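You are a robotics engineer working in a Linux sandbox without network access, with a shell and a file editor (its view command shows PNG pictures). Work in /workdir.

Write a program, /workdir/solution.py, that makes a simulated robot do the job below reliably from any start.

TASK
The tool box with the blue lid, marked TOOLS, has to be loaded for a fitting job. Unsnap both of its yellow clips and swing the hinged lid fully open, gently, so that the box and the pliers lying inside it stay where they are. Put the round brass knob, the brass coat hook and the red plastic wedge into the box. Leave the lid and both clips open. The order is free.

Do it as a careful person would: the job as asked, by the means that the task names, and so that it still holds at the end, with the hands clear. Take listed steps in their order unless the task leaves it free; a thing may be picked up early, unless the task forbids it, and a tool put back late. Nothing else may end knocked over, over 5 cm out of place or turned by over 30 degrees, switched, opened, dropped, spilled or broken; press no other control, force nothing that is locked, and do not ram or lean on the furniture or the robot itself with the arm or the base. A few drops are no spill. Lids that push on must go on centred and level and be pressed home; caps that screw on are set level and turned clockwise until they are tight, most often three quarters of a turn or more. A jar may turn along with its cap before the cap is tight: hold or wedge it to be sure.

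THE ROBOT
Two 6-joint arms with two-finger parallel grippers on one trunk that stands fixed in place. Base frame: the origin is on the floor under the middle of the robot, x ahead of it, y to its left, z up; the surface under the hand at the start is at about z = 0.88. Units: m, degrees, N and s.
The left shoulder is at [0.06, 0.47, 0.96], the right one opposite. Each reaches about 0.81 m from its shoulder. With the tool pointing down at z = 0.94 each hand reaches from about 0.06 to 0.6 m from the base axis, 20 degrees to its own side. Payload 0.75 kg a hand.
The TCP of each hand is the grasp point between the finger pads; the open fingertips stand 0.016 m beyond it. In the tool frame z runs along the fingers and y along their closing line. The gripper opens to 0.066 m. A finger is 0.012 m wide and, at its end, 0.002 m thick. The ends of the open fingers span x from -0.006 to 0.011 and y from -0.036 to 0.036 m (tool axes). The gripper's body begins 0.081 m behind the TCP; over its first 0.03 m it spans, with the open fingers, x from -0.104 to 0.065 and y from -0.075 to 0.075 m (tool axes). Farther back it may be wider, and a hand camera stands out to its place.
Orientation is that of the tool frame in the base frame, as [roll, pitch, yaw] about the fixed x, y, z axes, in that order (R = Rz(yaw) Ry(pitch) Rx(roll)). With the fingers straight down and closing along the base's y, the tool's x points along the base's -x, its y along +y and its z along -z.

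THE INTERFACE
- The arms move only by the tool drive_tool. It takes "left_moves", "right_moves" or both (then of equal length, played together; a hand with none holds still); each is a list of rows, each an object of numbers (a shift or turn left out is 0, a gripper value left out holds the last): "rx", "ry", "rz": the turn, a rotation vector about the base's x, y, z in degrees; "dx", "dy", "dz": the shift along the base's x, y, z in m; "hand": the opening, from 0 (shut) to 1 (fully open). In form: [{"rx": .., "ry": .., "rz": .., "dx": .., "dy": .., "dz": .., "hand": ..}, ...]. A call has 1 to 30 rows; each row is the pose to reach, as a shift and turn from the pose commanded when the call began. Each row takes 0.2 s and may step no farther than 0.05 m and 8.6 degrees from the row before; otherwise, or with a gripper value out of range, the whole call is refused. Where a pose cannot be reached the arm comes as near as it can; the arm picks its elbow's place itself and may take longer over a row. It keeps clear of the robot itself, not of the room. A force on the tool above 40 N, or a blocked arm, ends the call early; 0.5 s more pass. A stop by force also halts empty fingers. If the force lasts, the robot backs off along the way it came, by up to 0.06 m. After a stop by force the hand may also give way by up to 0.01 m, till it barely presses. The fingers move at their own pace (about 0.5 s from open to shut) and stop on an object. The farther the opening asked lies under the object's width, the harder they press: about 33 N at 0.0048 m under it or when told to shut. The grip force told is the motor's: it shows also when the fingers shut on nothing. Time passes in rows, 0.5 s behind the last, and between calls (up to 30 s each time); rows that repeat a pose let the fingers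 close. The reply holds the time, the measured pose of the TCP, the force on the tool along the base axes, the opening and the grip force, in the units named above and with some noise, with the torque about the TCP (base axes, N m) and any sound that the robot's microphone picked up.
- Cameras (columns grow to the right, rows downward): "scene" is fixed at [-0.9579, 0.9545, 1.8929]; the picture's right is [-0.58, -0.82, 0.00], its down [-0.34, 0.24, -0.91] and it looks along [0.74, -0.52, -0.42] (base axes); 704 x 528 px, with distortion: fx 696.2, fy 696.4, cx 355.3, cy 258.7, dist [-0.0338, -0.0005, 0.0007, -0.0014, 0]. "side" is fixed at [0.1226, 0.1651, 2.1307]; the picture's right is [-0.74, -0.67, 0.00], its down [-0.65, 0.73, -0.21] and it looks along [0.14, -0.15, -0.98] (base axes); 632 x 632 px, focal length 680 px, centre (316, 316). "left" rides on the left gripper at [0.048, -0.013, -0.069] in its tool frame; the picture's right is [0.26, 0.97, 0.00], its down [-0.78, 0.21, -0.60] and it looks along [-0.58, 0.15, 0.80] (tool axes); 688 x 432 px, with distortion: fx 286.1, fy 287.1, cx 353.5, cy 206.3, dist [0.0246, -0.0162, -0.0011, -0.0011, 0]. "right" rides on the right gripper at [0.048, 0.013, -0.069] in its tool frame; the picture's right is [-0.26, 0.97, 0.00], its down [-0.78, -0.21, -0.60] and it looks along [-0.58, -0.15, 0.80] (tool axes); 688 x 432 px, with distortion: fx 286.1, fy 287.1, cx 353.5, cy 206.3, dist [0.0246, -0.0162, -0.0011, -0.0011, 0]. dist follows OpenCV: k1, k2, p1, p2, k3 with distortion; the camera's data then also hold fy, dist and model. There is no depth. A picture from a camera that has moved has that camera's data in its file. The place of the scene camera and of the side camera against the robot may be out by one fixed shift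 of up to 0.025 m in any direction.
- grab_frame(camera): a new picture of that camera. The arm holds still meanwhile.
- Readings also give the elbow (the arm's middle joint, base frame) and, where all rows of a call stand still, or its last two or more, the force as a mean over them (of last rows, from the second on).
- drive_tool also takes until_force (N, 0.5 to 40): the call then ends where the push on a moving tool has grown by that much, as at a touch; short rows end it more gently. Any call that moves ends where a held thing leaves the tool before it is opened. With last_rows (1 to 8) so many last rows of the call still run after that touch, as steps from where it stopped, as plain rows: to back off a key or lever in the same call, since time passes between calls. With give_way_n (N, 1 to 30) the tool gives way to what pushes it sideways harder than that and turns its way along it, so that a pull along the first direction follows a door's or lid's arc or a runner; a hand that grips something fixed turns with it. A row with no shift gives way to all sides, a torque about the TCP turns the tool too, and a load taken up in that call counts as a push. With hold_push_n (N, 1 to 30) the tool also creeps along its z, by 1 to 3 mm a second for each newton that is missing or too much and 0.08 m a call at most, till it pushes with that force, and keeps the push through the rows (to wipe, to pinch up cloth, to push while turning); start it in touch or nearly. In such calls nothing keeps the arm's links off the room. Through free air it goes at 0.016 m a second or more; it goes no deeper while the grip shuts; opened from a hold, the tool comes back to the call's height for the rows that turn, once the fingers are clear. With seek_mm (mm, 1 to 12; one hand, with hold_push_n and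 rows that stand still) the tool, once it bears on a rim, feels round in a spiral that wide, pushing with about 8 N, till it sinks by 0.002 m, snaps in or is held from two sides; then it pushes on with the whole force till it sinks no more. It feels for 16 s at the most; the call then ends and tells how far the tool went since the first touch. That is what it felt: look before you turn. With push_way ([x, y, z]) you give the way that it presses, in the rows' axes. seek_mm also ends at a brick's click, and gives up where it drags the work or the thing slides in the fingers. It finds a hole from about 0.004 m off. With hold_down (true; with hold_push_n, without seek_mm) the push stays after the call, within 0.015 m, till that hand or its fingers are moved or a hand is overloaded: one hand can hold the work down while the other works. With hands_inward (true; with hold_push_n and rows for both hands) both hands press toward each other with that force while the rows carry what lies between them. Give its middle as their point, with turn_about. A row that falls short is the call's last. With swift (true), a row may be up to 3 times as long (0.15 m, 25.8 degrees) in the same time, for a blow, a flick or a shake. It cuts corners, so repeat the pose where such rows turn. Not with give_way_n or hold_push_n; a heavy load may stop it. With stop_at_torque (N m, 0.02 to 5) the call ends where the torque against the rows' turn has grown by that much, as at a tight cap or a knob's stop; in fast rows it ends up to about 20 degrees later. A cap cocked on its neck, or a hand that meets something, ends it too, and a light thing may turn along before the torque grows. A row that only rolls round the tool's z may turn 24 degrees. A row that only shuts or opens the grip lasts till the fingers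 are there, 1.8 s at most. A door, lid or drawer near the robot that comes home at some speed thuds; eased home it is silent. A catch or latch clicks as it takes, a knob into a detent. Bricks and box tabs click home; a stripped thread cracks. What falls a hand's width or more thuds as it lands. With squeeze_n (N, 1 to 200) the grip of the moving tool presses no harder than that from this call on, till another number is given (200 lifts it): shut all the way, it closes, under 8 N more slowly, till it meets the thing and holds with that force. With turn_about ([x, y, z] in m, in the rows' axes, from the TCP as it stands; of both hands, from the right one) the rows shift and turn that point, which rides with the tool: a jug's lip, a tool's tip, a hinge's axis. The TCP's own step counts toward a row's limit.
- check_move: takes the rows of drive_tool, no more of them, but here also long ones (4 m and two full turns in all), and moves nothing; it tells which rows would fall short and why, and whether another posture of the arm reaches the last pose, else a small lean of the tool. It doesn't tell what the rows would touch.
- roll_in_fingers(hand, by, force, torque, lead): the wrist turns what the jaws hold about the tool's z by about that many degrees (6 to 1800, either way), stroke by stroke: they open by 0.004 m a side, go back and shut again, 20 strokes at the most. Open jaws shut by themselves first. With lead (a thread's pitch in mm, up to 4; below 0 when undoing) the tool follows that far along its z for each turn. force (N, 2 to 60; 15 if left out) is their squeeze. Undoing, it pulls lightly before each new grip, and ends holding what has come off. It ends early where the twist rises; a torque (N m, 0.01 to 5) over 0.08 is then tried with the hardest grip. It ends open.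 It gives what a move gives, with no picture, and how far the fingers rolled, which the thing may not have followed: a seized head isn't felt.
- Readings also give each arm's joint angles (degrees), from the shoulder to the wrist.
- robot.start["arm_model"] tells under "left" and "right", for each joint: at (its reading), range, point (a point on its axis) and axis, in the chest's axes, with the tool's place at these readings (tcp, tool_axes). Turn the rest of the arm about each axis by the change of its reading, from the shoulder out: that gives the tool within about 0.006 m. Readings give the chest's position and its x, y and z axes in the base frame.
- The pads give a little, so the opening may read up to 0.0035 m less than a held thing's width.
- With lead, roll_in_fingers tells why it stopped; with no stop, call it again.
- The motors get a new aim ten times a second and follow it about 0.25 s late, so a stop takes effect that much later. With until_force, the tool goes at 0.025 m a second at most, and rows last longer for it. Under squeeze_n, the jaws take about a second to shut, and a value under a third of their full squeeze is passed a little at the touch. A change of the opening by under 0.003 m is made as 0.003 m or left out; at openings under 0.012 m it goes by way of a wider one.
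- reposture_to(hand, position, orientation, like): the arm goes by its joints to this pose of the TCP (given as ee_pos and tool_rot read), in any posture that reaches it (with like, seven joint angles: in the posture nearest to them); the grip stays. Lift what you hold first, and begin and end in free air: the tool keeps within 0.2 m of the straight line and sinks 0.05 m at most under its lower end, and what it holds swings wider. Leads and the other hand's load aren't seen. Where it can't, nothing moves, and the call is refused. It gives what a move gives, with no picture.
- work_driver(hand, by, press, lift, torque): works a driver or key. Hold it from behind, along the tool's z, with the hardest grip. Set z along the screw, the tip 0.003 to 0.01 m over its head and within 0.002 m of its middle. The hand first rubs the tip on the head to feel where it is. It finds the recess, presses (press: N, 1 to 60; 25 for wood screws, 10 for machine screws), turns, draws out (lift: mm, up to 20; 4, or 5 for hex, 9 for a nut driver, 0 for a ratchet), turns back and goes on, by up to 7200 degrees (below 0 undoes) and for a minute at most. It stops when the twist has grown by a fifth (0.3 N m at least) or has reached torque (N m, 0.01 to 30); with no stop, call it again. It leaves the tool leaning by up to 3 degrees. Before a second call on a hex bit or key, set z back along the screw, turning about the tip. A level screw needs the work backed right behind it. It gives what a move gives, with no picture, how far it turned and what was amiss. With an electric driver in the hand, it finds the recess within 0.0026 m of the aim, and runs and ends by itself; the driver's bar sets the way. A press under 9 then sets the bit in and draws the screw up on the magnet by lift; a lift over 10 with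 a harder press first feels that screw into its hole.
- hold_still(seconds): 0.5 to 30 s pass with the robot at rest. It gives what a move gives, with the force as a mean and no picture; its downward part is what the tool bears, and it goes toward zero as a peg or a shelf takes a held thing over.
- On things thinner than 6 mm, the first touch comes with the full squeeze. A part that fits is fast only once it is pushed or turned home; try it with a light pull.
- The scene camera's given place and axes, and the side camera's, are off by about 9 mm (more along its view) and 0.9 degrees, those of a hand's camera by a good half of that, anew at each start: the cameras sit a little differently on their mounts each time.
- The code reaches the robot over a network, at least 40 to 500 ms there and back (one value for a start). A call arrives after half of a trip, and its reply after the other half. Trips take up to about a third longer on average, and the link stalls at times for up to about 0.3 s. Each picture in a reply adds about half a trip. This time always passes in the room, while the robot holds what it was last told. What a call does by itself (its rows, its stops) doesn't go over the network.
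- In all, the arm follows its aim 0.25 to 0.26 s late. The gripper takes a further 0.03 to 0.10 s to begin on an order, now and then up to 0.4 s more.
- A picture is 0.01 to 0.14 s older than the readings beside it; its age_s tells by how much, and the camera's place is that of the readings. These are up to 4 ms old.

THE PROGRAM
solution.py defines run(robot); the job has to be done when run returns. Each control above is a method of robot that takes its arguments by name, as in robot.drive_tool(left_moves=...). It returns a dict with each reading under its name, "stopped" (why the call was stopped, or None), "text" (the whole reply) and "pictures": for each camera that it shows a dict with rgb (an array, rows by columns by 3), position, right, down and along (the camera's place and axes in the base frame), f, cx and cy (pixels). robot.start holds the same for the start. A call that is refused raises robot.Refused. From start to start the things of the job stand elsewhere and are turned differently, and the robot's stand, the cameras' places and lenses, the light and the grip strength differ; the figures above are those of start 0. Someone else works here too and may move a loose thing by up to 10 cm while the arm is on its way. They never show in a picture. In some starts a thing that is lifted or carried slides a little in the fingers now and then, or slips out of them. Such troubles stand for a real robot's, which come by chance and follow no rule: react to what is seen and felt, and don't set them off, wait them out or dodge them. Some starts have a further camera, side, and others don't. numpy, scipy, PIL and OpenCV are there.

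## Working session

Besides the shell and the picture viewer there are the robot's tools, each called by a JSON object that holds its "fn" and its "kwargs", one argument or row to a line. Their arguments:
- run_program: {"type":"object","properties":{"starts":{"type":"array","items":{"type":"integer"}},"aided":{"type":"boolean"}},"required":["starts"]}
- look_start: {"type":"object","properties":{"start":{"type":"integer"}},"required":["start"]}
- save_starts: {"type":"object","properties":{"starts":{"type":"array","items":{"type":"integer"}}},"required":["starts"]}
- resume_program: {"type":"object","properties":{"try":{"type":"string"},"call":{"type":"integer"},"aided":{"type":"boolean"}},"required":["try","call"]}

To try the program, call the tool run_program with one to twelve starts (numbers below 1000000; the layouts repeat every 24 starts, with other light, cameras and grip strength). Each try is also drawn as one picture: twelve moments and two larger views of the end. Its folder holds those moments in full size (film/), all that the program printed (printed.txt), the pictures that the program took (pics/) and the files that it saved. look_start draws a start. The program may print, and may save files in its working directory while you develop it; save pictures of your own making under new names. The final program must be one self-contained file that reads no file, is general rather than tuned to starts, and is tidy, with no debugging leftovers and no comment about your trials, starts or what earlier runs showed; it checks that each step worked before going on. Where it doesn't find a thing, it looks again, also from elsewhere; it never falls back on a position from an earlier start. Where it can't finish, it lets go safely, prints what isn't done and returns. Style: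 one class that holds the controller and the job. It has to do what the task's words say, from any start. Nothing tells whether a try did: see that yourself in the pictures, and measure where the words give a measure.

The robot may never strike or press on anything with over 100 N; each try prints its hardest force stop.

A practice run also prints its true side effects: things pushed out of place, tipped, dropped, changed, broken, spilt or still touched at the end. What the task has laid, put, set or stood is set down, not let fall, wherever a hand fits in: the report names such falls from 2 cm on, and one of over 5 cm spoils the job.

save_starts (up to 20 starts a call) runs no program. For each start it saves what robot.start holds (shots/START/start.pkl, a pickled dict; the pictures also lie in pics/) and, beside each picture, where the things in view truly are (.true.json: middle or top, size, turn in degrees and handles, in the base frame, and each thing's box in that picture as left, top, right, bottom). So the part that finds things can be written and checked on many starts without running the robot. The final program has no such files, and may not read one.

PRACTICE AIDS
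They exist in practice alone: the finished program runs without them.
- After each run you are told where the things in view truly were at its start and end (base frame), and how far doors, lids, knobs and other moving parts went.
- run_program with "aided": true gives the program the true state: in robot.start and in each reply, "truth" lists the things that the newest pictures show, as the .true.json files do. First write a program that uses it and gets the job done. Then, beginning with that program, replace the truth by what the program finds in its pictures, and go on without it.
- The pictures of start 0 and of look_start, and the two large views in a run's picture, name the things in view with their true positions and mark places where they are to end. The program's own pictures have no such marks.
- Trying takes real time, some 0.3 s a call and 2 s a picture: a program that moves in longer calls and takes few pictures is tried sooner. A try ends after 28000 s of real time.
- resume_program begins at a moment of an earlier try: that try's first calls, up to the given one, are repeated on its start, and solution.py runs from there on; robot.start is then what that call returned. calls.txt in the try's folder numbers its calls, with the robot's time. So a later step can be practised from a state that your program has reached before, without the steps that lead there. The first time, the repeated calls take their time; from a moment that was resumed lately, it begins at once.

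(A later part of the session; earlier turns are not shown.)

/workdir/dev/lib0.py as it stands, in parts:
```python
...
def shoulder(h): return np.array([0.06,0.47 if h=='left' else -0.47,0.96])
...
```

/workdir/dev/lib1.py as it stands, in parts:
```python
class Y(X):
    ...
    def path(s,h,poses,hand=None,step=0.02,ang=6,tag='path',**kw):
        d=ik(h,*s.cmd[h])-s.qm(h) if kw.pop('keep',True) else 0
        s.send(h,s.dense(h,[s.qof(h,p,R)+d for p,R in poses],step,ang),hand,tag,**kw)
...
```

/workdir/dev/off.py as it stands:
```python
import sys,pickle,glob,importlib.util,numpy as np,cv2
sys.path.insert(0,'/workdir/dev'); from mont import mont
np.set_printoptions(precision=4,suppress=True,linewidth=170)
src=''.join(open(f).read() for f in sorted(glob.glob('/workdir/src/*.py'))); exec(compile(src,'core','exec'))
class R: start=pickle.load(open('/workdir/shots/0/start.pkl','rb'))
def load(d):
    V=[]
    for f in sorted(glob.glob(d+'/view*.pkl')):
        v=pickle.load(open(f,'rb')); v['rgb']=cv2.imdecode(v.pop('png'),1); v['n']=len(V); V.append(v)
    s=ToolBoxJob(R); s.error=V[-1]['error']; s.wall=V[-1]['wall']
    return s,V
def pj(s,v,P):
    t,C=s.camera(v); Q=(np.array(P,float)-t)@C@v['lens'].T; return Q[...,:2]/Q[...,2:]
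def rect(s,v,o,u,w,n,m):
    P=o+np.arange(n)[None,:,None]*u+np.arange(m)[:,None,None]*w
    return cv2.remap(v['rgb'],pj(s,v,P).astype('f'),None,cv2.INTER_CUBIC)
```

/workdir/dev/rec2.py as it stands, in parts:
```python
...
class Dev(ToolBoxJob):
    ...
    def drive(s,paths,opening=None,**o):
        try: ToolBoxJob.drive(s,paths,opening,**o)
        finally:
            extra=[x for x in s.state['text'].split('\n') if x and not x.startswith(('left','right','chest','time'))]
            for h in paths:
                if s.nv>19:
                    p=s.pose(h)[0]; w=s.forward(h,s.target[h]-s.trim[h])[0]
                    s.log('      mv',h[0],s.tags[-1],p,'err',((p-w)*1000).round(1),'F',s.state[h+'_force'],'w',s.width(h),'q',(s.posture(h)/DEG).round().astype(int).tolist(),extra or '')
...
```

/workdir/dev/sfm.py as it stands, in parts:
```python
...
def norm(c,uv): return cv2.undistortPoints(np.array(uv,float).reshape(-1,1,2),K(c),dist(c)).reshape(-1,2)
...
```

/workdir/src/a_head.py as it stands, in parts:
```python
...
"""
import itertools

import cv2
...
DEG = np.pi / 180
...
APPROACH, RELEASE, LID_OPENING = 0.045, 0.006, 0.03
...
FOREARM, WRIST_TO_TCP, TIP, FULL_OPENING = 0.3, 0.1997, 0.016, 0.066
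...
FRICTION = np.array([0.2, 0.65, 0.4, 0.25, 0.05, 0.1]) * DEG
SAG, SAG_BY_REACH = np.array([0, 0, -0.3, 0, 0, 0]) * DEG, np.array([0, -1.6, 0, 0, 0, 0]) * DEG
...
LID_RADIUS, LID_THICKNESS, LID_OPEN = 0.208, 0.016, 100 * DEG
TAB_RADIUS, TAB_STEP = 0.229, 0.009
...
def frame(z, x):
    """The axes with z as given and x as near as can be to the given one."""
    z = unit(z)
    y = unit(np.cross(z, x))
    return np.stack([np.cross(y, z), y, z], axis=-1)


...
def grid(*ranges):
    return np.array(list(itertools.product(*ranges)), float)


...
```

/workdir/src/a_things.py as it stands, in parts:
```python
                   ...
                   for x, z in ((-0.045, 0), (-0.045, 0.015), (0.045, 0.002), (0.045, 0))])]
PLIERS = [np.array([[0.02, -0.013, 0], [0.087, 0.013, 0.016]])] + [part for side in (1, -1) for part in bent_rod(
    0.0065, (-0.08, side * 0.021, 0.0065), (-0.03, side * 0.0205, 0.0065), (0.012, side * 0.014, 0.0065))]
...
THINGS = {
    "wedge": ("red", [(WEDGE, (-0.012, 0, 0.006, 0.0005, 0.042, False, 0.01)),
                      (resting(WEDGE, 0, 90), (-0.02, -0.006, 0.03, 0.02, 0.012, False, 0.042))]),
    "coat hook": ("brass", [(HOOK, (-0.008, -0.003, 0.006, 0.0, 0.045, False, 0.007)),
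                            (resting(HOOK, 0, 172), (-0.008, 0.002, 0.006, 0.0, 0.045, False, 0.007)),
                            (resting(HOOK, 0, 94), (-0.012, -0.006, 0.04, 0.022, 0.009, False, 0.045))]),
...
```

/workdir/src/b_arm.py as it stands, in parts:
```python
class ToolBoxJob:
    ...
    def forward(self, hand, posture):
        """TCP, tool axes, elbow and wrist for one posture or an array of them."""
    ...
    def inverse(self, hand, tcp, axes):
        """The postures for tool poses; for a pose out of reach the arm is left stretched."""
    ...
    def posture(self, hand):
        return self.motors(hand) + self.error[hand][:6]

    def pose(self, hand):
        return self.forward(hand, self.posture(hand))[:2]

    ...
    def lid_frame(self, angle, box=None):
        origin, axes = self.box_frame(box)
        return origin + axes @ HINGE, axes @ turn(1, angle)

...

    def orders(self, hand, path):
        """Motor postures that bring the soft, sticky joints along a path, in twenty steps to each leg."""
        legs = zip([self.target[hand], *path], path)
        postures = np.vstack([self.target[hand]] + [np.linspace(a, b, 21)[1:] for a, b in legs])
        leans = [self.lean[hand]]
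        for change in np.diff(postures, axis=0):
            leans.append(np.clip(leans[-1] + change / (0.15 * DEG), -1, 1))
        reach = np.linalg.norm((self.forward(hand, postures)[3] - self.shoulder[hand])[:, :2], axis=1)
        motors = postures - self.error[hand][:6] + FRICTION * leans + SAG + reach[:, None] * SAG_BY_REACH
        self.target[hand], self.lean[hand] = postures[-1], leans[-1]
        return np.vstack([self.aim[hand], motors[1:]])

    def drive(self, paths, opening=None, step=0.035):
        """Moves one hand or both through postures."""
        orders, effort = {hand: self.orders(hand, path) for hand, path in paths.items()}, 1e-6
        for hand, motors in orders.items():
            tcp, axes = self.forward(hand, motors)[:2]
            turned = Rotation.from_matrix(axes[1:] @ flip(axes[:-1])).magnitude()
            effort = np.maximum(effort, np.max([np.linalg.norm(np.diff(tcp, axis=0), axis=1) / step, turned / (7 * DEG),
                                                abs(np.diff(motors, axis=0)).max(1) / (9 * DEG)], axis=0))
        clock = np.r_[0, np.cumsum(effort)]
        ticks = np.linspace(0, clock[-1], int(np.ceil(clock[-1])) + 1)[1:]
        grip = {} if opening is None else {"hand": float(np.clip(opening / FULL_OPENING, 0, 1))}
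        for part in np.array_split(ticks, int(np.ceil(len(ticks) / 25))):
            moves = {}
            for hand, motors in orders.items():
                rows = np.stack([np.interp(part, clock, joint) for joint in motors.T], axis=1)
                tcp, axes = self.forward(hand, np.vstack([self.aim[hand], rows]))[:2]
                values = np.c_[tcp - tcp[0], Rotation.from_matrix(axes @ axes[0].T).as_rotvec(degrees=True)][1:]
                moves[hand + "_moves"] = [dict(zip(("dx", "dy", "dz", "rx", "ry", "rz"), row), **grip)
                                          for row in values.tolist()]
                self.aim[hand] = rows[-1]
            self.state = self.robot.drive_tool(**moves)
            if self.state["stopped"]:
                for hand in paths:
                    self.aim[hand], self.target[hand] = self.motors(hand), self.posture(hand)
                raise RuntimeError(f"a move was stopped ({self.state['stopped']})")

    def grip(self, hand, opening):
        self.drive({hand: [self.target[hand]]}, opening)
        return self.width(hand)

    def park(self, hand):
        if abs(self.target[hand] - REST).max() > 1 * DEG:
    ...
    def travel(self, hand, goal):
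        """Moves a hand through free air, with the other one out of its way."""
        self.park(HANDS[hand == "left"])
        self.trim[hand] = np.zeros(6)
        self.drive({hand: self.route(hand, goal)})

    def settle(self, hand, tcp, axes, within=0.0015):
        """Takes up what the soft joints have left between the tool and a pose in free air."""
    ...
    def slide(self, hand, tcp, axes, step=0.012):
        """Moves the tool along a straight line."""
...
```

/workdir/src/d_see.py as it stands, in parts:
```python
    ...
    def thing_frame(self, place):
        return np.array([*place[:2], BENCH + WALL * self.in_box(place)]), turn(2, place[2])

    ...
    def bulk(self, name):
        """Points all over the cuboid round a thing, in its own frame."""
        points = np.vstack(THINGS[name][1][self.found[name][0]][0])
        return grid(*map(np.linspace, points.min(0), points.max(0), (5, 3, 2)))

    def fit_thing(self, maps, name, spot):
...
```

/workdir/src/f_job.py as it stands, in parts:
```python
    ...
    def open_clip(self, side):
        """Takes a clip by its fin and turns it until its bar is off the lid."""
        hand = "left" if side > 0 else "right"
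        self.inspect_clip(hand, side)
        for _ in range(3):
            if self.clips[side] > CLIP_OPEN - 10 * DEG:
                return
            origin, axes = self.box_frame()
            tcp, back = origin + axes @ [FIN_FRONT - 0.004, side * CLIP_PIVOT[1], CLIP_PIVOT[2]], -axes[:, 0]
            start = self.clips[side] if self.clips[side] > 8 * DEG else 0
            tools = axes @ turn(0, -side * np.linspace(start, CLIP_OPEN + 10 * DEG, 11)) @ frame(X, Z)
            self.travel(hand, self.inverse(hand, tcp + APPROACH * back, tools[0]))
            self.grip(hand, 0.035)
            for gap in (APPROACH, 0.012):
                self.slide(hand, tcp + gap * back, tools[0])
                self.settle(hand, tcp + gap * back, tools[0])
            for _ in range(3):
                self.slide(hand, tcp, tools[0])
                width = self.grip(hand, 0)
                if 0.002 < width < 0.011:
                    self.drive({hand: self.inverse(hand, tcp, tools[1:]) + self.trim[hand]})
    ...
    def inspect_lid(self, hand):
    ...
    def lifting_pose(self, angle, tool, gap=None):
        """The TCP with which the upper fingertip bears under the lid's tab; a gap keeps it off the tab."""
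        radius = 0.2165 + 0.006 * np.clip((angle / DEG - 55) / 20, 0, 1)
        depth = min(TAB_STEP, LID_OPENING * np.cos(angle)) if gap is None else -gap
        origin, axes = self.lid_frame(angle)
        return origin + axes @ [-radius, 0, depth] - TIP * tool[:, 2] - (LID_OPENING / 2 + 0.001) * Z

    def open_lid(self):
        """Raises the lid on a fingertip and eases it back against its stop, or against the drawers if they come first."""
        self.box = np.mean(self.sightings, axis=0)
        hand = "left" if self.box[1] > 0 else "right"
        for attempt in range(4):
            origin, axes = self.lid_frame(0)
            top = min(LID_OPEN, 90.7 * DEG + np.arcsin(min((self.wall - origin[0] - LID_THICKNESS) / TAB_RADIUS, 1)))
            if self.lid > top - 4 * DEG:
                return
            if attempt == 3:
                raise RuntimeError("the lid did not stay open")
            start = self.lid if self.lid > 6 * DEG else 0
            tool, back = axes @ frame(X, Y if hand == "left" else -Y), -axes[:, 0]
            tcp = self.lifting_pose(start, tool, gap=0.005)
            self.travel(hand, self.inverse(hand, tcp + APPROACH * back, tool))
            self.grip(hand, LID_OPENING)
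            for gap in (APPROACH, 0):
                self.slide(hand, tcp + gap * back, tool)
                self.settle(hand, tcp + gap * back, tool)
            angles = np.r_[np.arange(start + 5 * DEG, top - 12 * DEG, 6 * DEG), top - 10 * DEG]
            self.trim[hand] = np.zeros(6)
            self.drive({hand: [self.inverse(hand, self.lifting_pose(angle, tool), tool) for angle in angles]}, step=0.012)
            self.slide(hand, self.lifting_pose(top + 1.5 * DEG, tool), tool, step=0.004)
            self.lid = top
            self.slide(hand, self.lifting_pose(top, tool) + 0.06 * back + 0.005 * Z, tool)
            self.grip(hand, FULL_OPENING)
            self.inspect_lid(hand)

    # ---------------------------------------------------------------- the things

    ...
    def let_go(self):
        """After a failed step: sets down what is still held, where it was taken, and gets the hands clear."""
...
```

View /workdir/dev/m1.png

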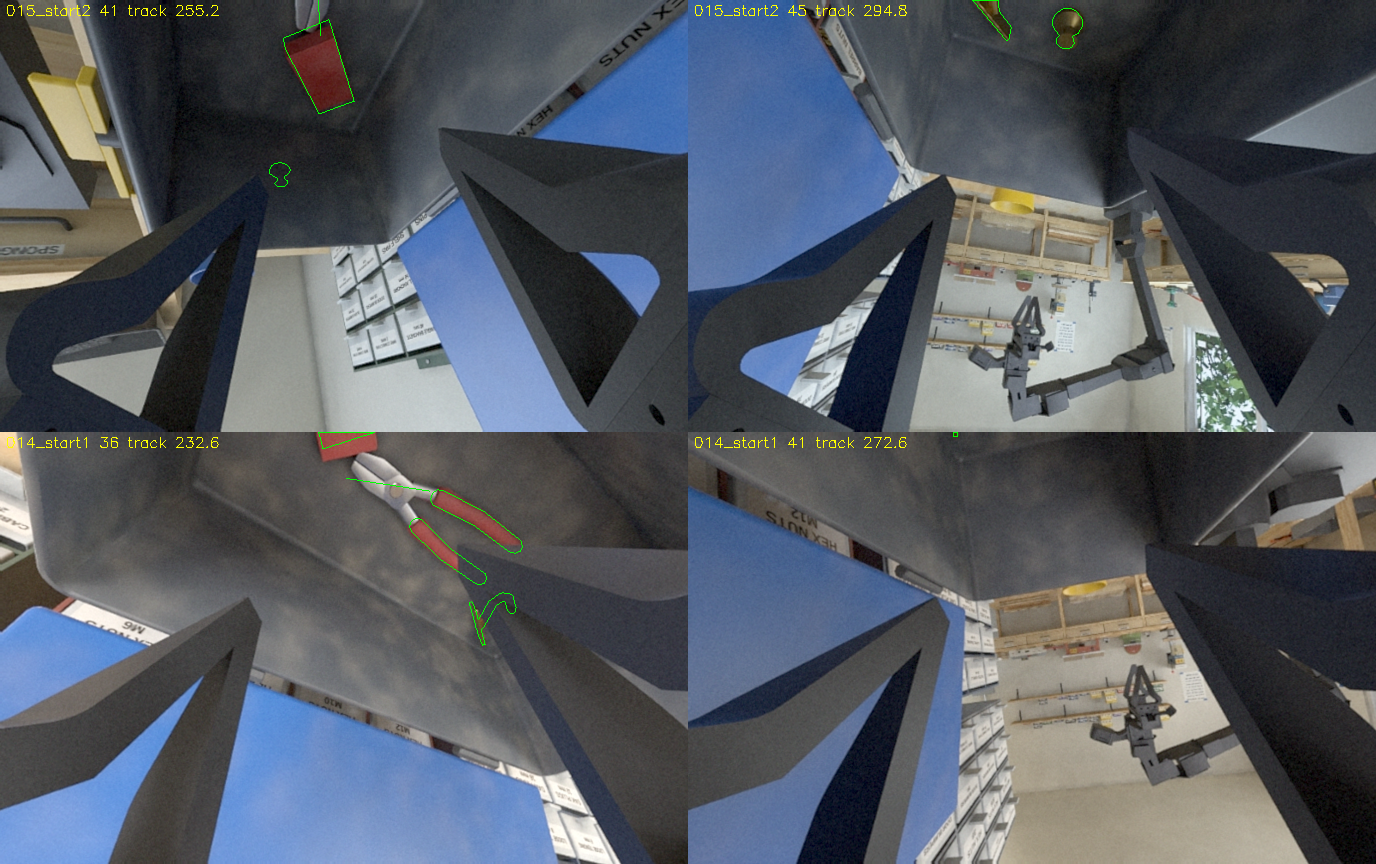

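```bash
cd /workdir; cat > dev/q7.py <<'E'
import sys; sys.path.insert(0,'/workdir/dev')
from off import *
ims=[]
for d in '015_start2 014_start1 014_start4 015_start5 015_start13 015_start10'.split():
    s,V=load('runs/'+d); k=[v['n'] for v in V if 'pliers' in v['found']][0]; v=V[k-1]; s.box=v['box']; p=V[k]['found']['pliers'][1]
    o,A=s.thing_frame(p); u=0.0004
    im=rect(s,v,o+A@[-0.12,0.05,0.008],A[:,0]*u,-A[:,1]*u,600,250); im=(255*(im/255.)**0.7).astype('u1')
    px=lambda x,y:(int((x+0.12)/u),int((0.05-y)/u))
    for part in PLIERS: cv2.rectangle(im,px(*part.min(0)[:2]),px(*part.max(0)[:2]),(0,255,0))
    t=v['truth']['pliers']; c=(np.array(t['centre'])-o)@A; cv2.circle(im,px(*c[:2]),3,(255,255,0)); print(d,c,t['size'],t['yaw'],p[2]/DEG)
    ims.append(im)
cv2.imwrite('dev/m1.png',np.vstack([np.hstack(ims[i:i+2]) for i in range(0,len(ims),2)])[...,::-1])
E
OMP_NUM_THREADS=1 python3 dev/q7.py
```

```text
015_start2 [ 0.0001 -0.0086  0.008 ] [0.173, 0.04, 0.016] -90.0 270.0
014_start1 [-0.0029 -0.0076  0.008 ] [0.173, 0.04, 0.016] -90.0 270.0
014_start4 [ 0.0021 -0.0106  0.008 ] [0.173, 0.04, 0.016] -90.0 273.0
015_start5 [-0.0008 -0.0081  0.008 ] [0.173, 0.04, 0.016] -90.0 269.25000000000006
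015_start13 [-0.0001 -0.0121  0.008 ] [0.173, 0.04, 0.016] -90.0 272.24999999999994
015_start10 [ 0.0057 -0.0094  0.008 ] [0.173, 0.04, 0.016] -90.0 270.0
```

View /workdir/dev/m1.png

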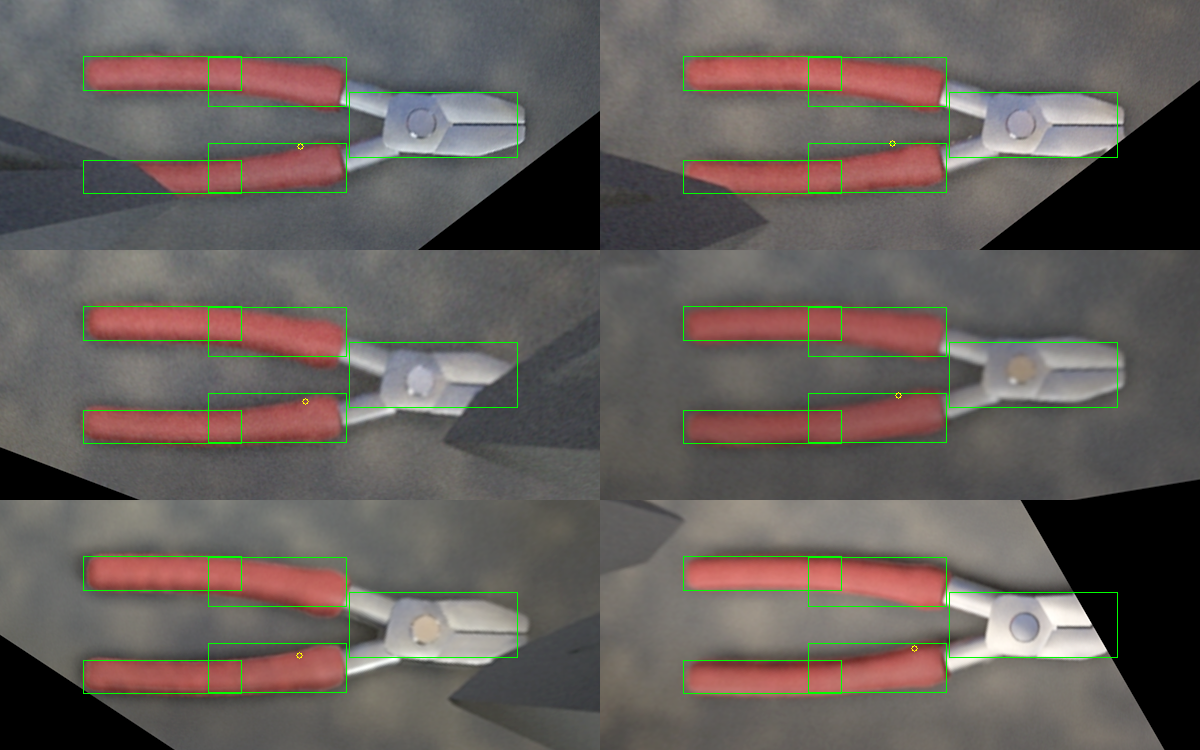

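```bash
cd /workdir; cat > solution.py <<'E'
def run(robot):
    s=robot.start; p=s['right_ee_pos']; r=s['right_tool_rot']; q=s['right_joint angles']
    def show(t,a): print(t,a['time_s'],a['right_ee_pos'],a['right_tool_rot'],a['right_width'],a['stopped'])
    show('start',s)
    show('out',robot.drive_tool(right_moves=[{'dz':-0.03,'dy':0.02}]))
    show('back',robot.drive_tool(right_moves=[{'dz':0.03,'dy':-0.02}]))
    show('off',robot.drive_tool(right_moves=[{'dz':0.012,'rz':2}]))
    a=robot.reposture_to(hand='right',position=p,orientation=r,like=q); show('rep',a); print(a['text'][-300:])
    show('out',robot.drive_tool(right_moves=[{'dz':-0.03,'dy':0.02}]))
    show('back',robot.drive_tool(right_moves=[{'dz':0.03,'dy':-0.02}]))
E
```

```text
(no output)
```

{"fn": "run_program", "kwargs": {
  "starts": [1],
  "aided": true
}}

```text
start 1: the program ran to its end; ended at 5 s after 6 calls; force stops 0; side effects: none; picture: runs/016_start1/film.png
truly, at the start (base frame, m): tool box left latch middle [0.291, 0.061, 1.006], turned to 0.0 degrees (shut 0.0, open 90.0); tool box right latch middle [0.291, -0.179, 1.006], turned to 0.0 degrees (shut 0.0, open 90.0); tool box lid middle [0.408, -0.059, 1.048], turned to -0.0 degrees (shut 0.0, open 100.0); cabinet knob middle [0.382, -0.343, 0.892], turned -174.0 degrees; tool box middle [0.41, -0.059, 0.96], turned -90.0 degrees; coat hook middle [0.308, 0.238, 0.887], turned -34.0 degrees; levelling wedge middle [0.373, -0.516, 0.887], turned 119.0 degrees; screw cup middle [0.37, 0.501, 0.92], turned -90.0 degrees; parts cup middle [0.37, -0.66, 0.92], turned -90.0 degrees; tiny wire connector drawer middle [0.667, 0.474, 1.202], slid to 0.0 (shut 0.0, open 0.111); tiny metric fluted dowel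 drawer middle [0.667, 0.474, 1.1], slid to 0.0 (shut 0.0, open 0.111); large angle bracket drawer middle [0.667, -0.482, 1.1], slid to 0.0 (shut 0.0, open 0.111); large metric shelf pin middle [0.618, -0.475, 0.959], turned 95.0 degrees; small wire connector drawer middle [0.667, 0.378, 1.202], slid to 0.0 (shut 0.0, open 0.111); small angle bracket drawer middle [0.667, -0.386, 1.1], slid to 0.0 (shut 0.0, open 0.111); small metric fluted dowel drawer middle [0.667, 0.378, 1.1], slid to 0.0 (shut 0.0, open 0.111)
truly, at the end (base frame, m): tool box left latch middle [0.291, 0.061, 1.006], turned to 0.0 degrees (shut 0.0, open 90.0); tool box right latch middle [0.291, -0.179, 1.006], turned to 0.0 degrees (shut 0.0, open 90.0); tool box lid middle [0.408, -0.059, 1.048], turned to -0.0 degrees (shut 0.0, open 100.0); cabinet knob middle [0.382, -0.343, 0.892], turned -174.0 degrees; tool box middle [0.41, -0.059, 0.96], turned -90.0 degrees; coat hook middle [0.308, 0.238, 0.887], turned -34.0 degrees; levelling wedge middle [0.373, -0.516, 0.887], turned 119.0 degrees; screw cup middle [0.37, 0.501, 0.92], turned -90.0 degrees; parts cup middle [0.37, -0.66, 0.92], turned -90.0 degrees; tiny wire connector drawer middle [0.667, 0.474, 1.202], slid to 0.0 (shut 0.0, open 0.111); large angle bracket drawer middle [0.667, -0.482, 1.1], slid to 0.0 (shut 0.0, open 0.111); tiny metric fluted dowel drawer middle [0.667, 0.474, 1.1], slid to 0.0 (shut 0.0, open 0.111); large metric shelf pin middle [0.618, -0.475, 0.959], turned 95.0 degrees; small wire connector drawer middle [0.667, 0.378, 1.202], slid to 0.0 (shut 0.0, open 0.111); small angle bracket drawer middle [0.667, -0.386, 1.1], slid to 0.0 (shut 0.0, open 0.111); small metric fluted dowel drawer middle [0.667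, 0.378, 1.1], slid to 0.0 (shut 0.0, open 0.111)
truly, parts that move: tool box left latch turns from 0 (shut) to 90 (open) degrees: 0 at the start, 0 to 0 on the way, 0 at the end; tool box right latch turns from 0 (shut) to 90 (open) degrees: 0 at the start, 0 to 0 on the way, 0 at the end; tool box lid turns from 0 (shut) to 100 (open) degrees: -0 at the start, -0 to -0 on the way, -0 at the end; tiny wire connector drawer slides from 0 (shut) to 111 (open) mm: 0 at the start, 0 to 0 on the way, 0 at the end; tiny metric fluted dowel drawer slides from 0 (shut) to 111 (open) mm: 0 at the start, 0 to 0 on the way, 0 at the end; large angle bracket drawer slides from 0 (shut) to 111 (open) mm: 0 at the start, 0 to 0 on the way, 0 at the end; small wire connector drawer slides from 0 (shut) to 111 (open) mm: 0 at the start, 0 to 0 on the way, 0 at the end; small angle bracket drawer slides from 0 (shut) to 111 (open) mm: 0 at the start, 0 to 0 on the way, 0 at the end
start 0.0 [0.3005, -0.4702, 1.1583] [179.9, -0.3, 179.8] 0.066 None
out 0.8 [0.3022, -0.4515, 1.1277] [-179.8, -1.2, 179.8] 0.066 None
back 1.7 [0.2977, -0.4681, 1.1579] [-179.9, -0.2, 179.8] 0.066 None
off 2.6 [0.297, -0.4697, 1.171] [180.0, -0.1, -178.3] 0.066 None
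rep 3.5 [0.3002, -0.4698, 1.1584] [180.0, -0.5, -179.7] 0.066 None
orce: [1.6, 0.9, 7.8]
right_torque: [-0.01, 0.46, 0.07]
right_width: 0.066
right_grasp_force: 0.1
right_joint angles: [0.1, -19.2, 0.0, 90.7, -0.1, 109.1, -0.3]
right_elbow: [0.0178, -0.4702, 1.263]
chest position: [0.0, 0.0002, 0.9598]
chest axes: [[1.0, 0.0, 0.0], [0.0, 1.0, 0.0], [0.0, 0.0, 1.0]]
out 4.4 [0.3043, -0.4521, 1.1236] [-179.8, -1.9, 180.0] 0.066 None
back 5.2 [0.3004, -0.4702, 1.1514] [-179.9, -1.0, 179.8] 0.066 None
```

```bash
cd /workdir; python3 - <<'E'
import sys; sys.path.insert(0,'dev'); from ed import sub
sub('b_arm.py','''    def orders(self, hand, path):
''','''    def borne(self, hand, postures):
        """The motor postures under which the arm, sagging, takes these postures."""
        reach = np.linalg.norm((self.forward(hand, postures)[3] - self.shoulder[hand])[..., :2], axis=-1)
        return postures - self.error[hand][:6] + SAG + reach[..., None] * SAG_BY_REACH

    def orders(self, hand, path):
''')
sub('b_arm.py','''        reach = np.linalg.norm((self.forward(hand, postures)[3] - self.shoulder[hand])[:, :2], axis=1)
        motors = postures - self.error[hand][:6] + FRICTION * leans + SAG + reach[:, None] * SAG_BY_REACH
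        self.target[hand], self.lean[hand] = postures[-1], leans[-1]
        return np.vstack([self.aim[hand], motors[1:]])
''','''        self.target[hand], self.lean[hand] = postures[-1], leans[-1]
        return np.vstack([self.aim[hand], (self.borne(hand, postures) + FRICTION * leans)[1:]])
''')
sub('b_arm.py','''            self.state = self.robot.drive_tool(**moves)
            if self.state["stopped"]:
                for hand in paths:
                    self.aim[hand], self.target[hand] = self.motors(hand), self.posture(hand)
                raise RuntimeError(f"a move was stopped ({self.state['stopped']})")
''','''            try:
                self.state = self.robot.drive_tool(**moves)
                trouble = self.state["stopped"]
            except self.robot.Refused as refusal:
                trouble = f"refused: {refusal}"
            if trouble:
                for hand in paths:
                    self.target[hand], self.trim[hand] = self.posture(hand), np.zeros(6)
                    self.aim[hand], self.lean[hand] = self.borne(hand, self.target[hand]), np.zeros(6)
                raise RuntimeError(f"a move was {trouble}")
''')
sub('f_job.py','''        for _ in range(3):
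            try:
                step(*arguments)
                return True
            except (RuntimeError, self.robot.Refused) as trouble:
                print(f"Trouble with {what}: {trouble}.")
                self.let_go()
        return False
''','''        for failures in range(4):
            try:
                if failures or self.held:
                    self.let_go()
                if failures < 3:
                    step(*arguments)
                    return True
            except (RuntimeError, self.robot.Refused) as trouble:
                print(f"Trouble with {what}: {trouble}.")
        return False
''')
t=open('src/f_job.py').read()
a=t.index('    def open_lid(self):'); b=t.index('    # ---------------------------------------------------------------- the things')
t=t[:a]+'''    def open_lid(self):
        """Raises the lid on a fingertip and eases it back against its stop, or the drawers if they come first."""
        self.box = np.mean(self.sightings, axis=0)
        hand, (hinge, axes) = "left" if self.box[1] > 0 else "right", self.lid_frame(0)
        room = np.arcsin(np.clip((self.wall - hinge[0] - LID_THICKNESS) / TAB_RADIUS, -1, 1))
        top = min(LID_OPEN + 1.5 * DEG, 91.2 * DEG + room)
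        if self.lid:
            self.inspect_lid(hand)
        start = min(self.lid, top - 12 * DEG) if self.lid > 6 * DEG else 0
        tool, back = axes @ frame(X, Y if hand == "left" else -Y), -axes[:, 0]
        tcp = self.lifting_pose(start, tool, gap=0.005)
        self.travel(hand, self.inverse(hand, tcp + APPROACH * back, tool))
        self.grip(hand, LID_OPENING)
        for gap in (APPROACH, 0):
            self.slide(hand, tcp + gap * back, tool)
            self.settle(hand, tcp + gap * back, tool)
        angles = np.r_[np.arange(start + 5 * DEG, top - 12 * DEG, 6 * DEG), top - 10 * DEG]
        self.trim[hand], self.lid = np.zeros(6), top
        self.drive({hand: [self.inverse(hand, self.lifting_pose(angle, tool), tool) for angle in angles]}, step=0.012)
        with contextlib.suppress(RuntimeError):
            self.slide(hand, self.lifting_pose(top, tool), tool, step=0.004)
        self.slide(hand, self.pose(hand)[0] + 0.06 * back + 0.005 * Z, tool)
        self.grip(hand, FULL_OPENING)
        self.inspect_lid(hand)
        if self.lid < top - 8 * DEG:
            raise RuntimeError("the lid is not fully open")

'''+t[b:]
open('src/f_job.py','w').write(t)
sub('a_head.py','import itertools\n','import contextlib\nimport itertools\n')
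sub('a_things.py','[[0.02, -0.013, 0], [0.087, 0.013, 0.016]]','[[0.02, -0.015, 0], [0.093, 0.015, 0.016]]')
sub('d_see.py','''        """Points all over the cuboid round a thing, in its own frame."""
        points = np.vstack(THINGS[name][1][self.found[name][0]][0])
        return grid(*map(np.linspace, points.min(0), points.max(0), (5, 3, 2)))
''','''        """Points along the upper and lower rim of the cuboid round a thing, in its own frame."""
        points = np.vstack(THINGS[name][1][self.found[name][0]][0])
        shares = grid(np.linspace(0, 1, 7), np.linspace(0, 1, 4), (0, 1))
        return points.min(0) + shares[(shares[:, :2] % 1 == 0).any(1)] * np.ptp(points, axis=0)
''')
E
cat src/*.py dev/rec2.py > solution.py
```

```text
(no output)
```

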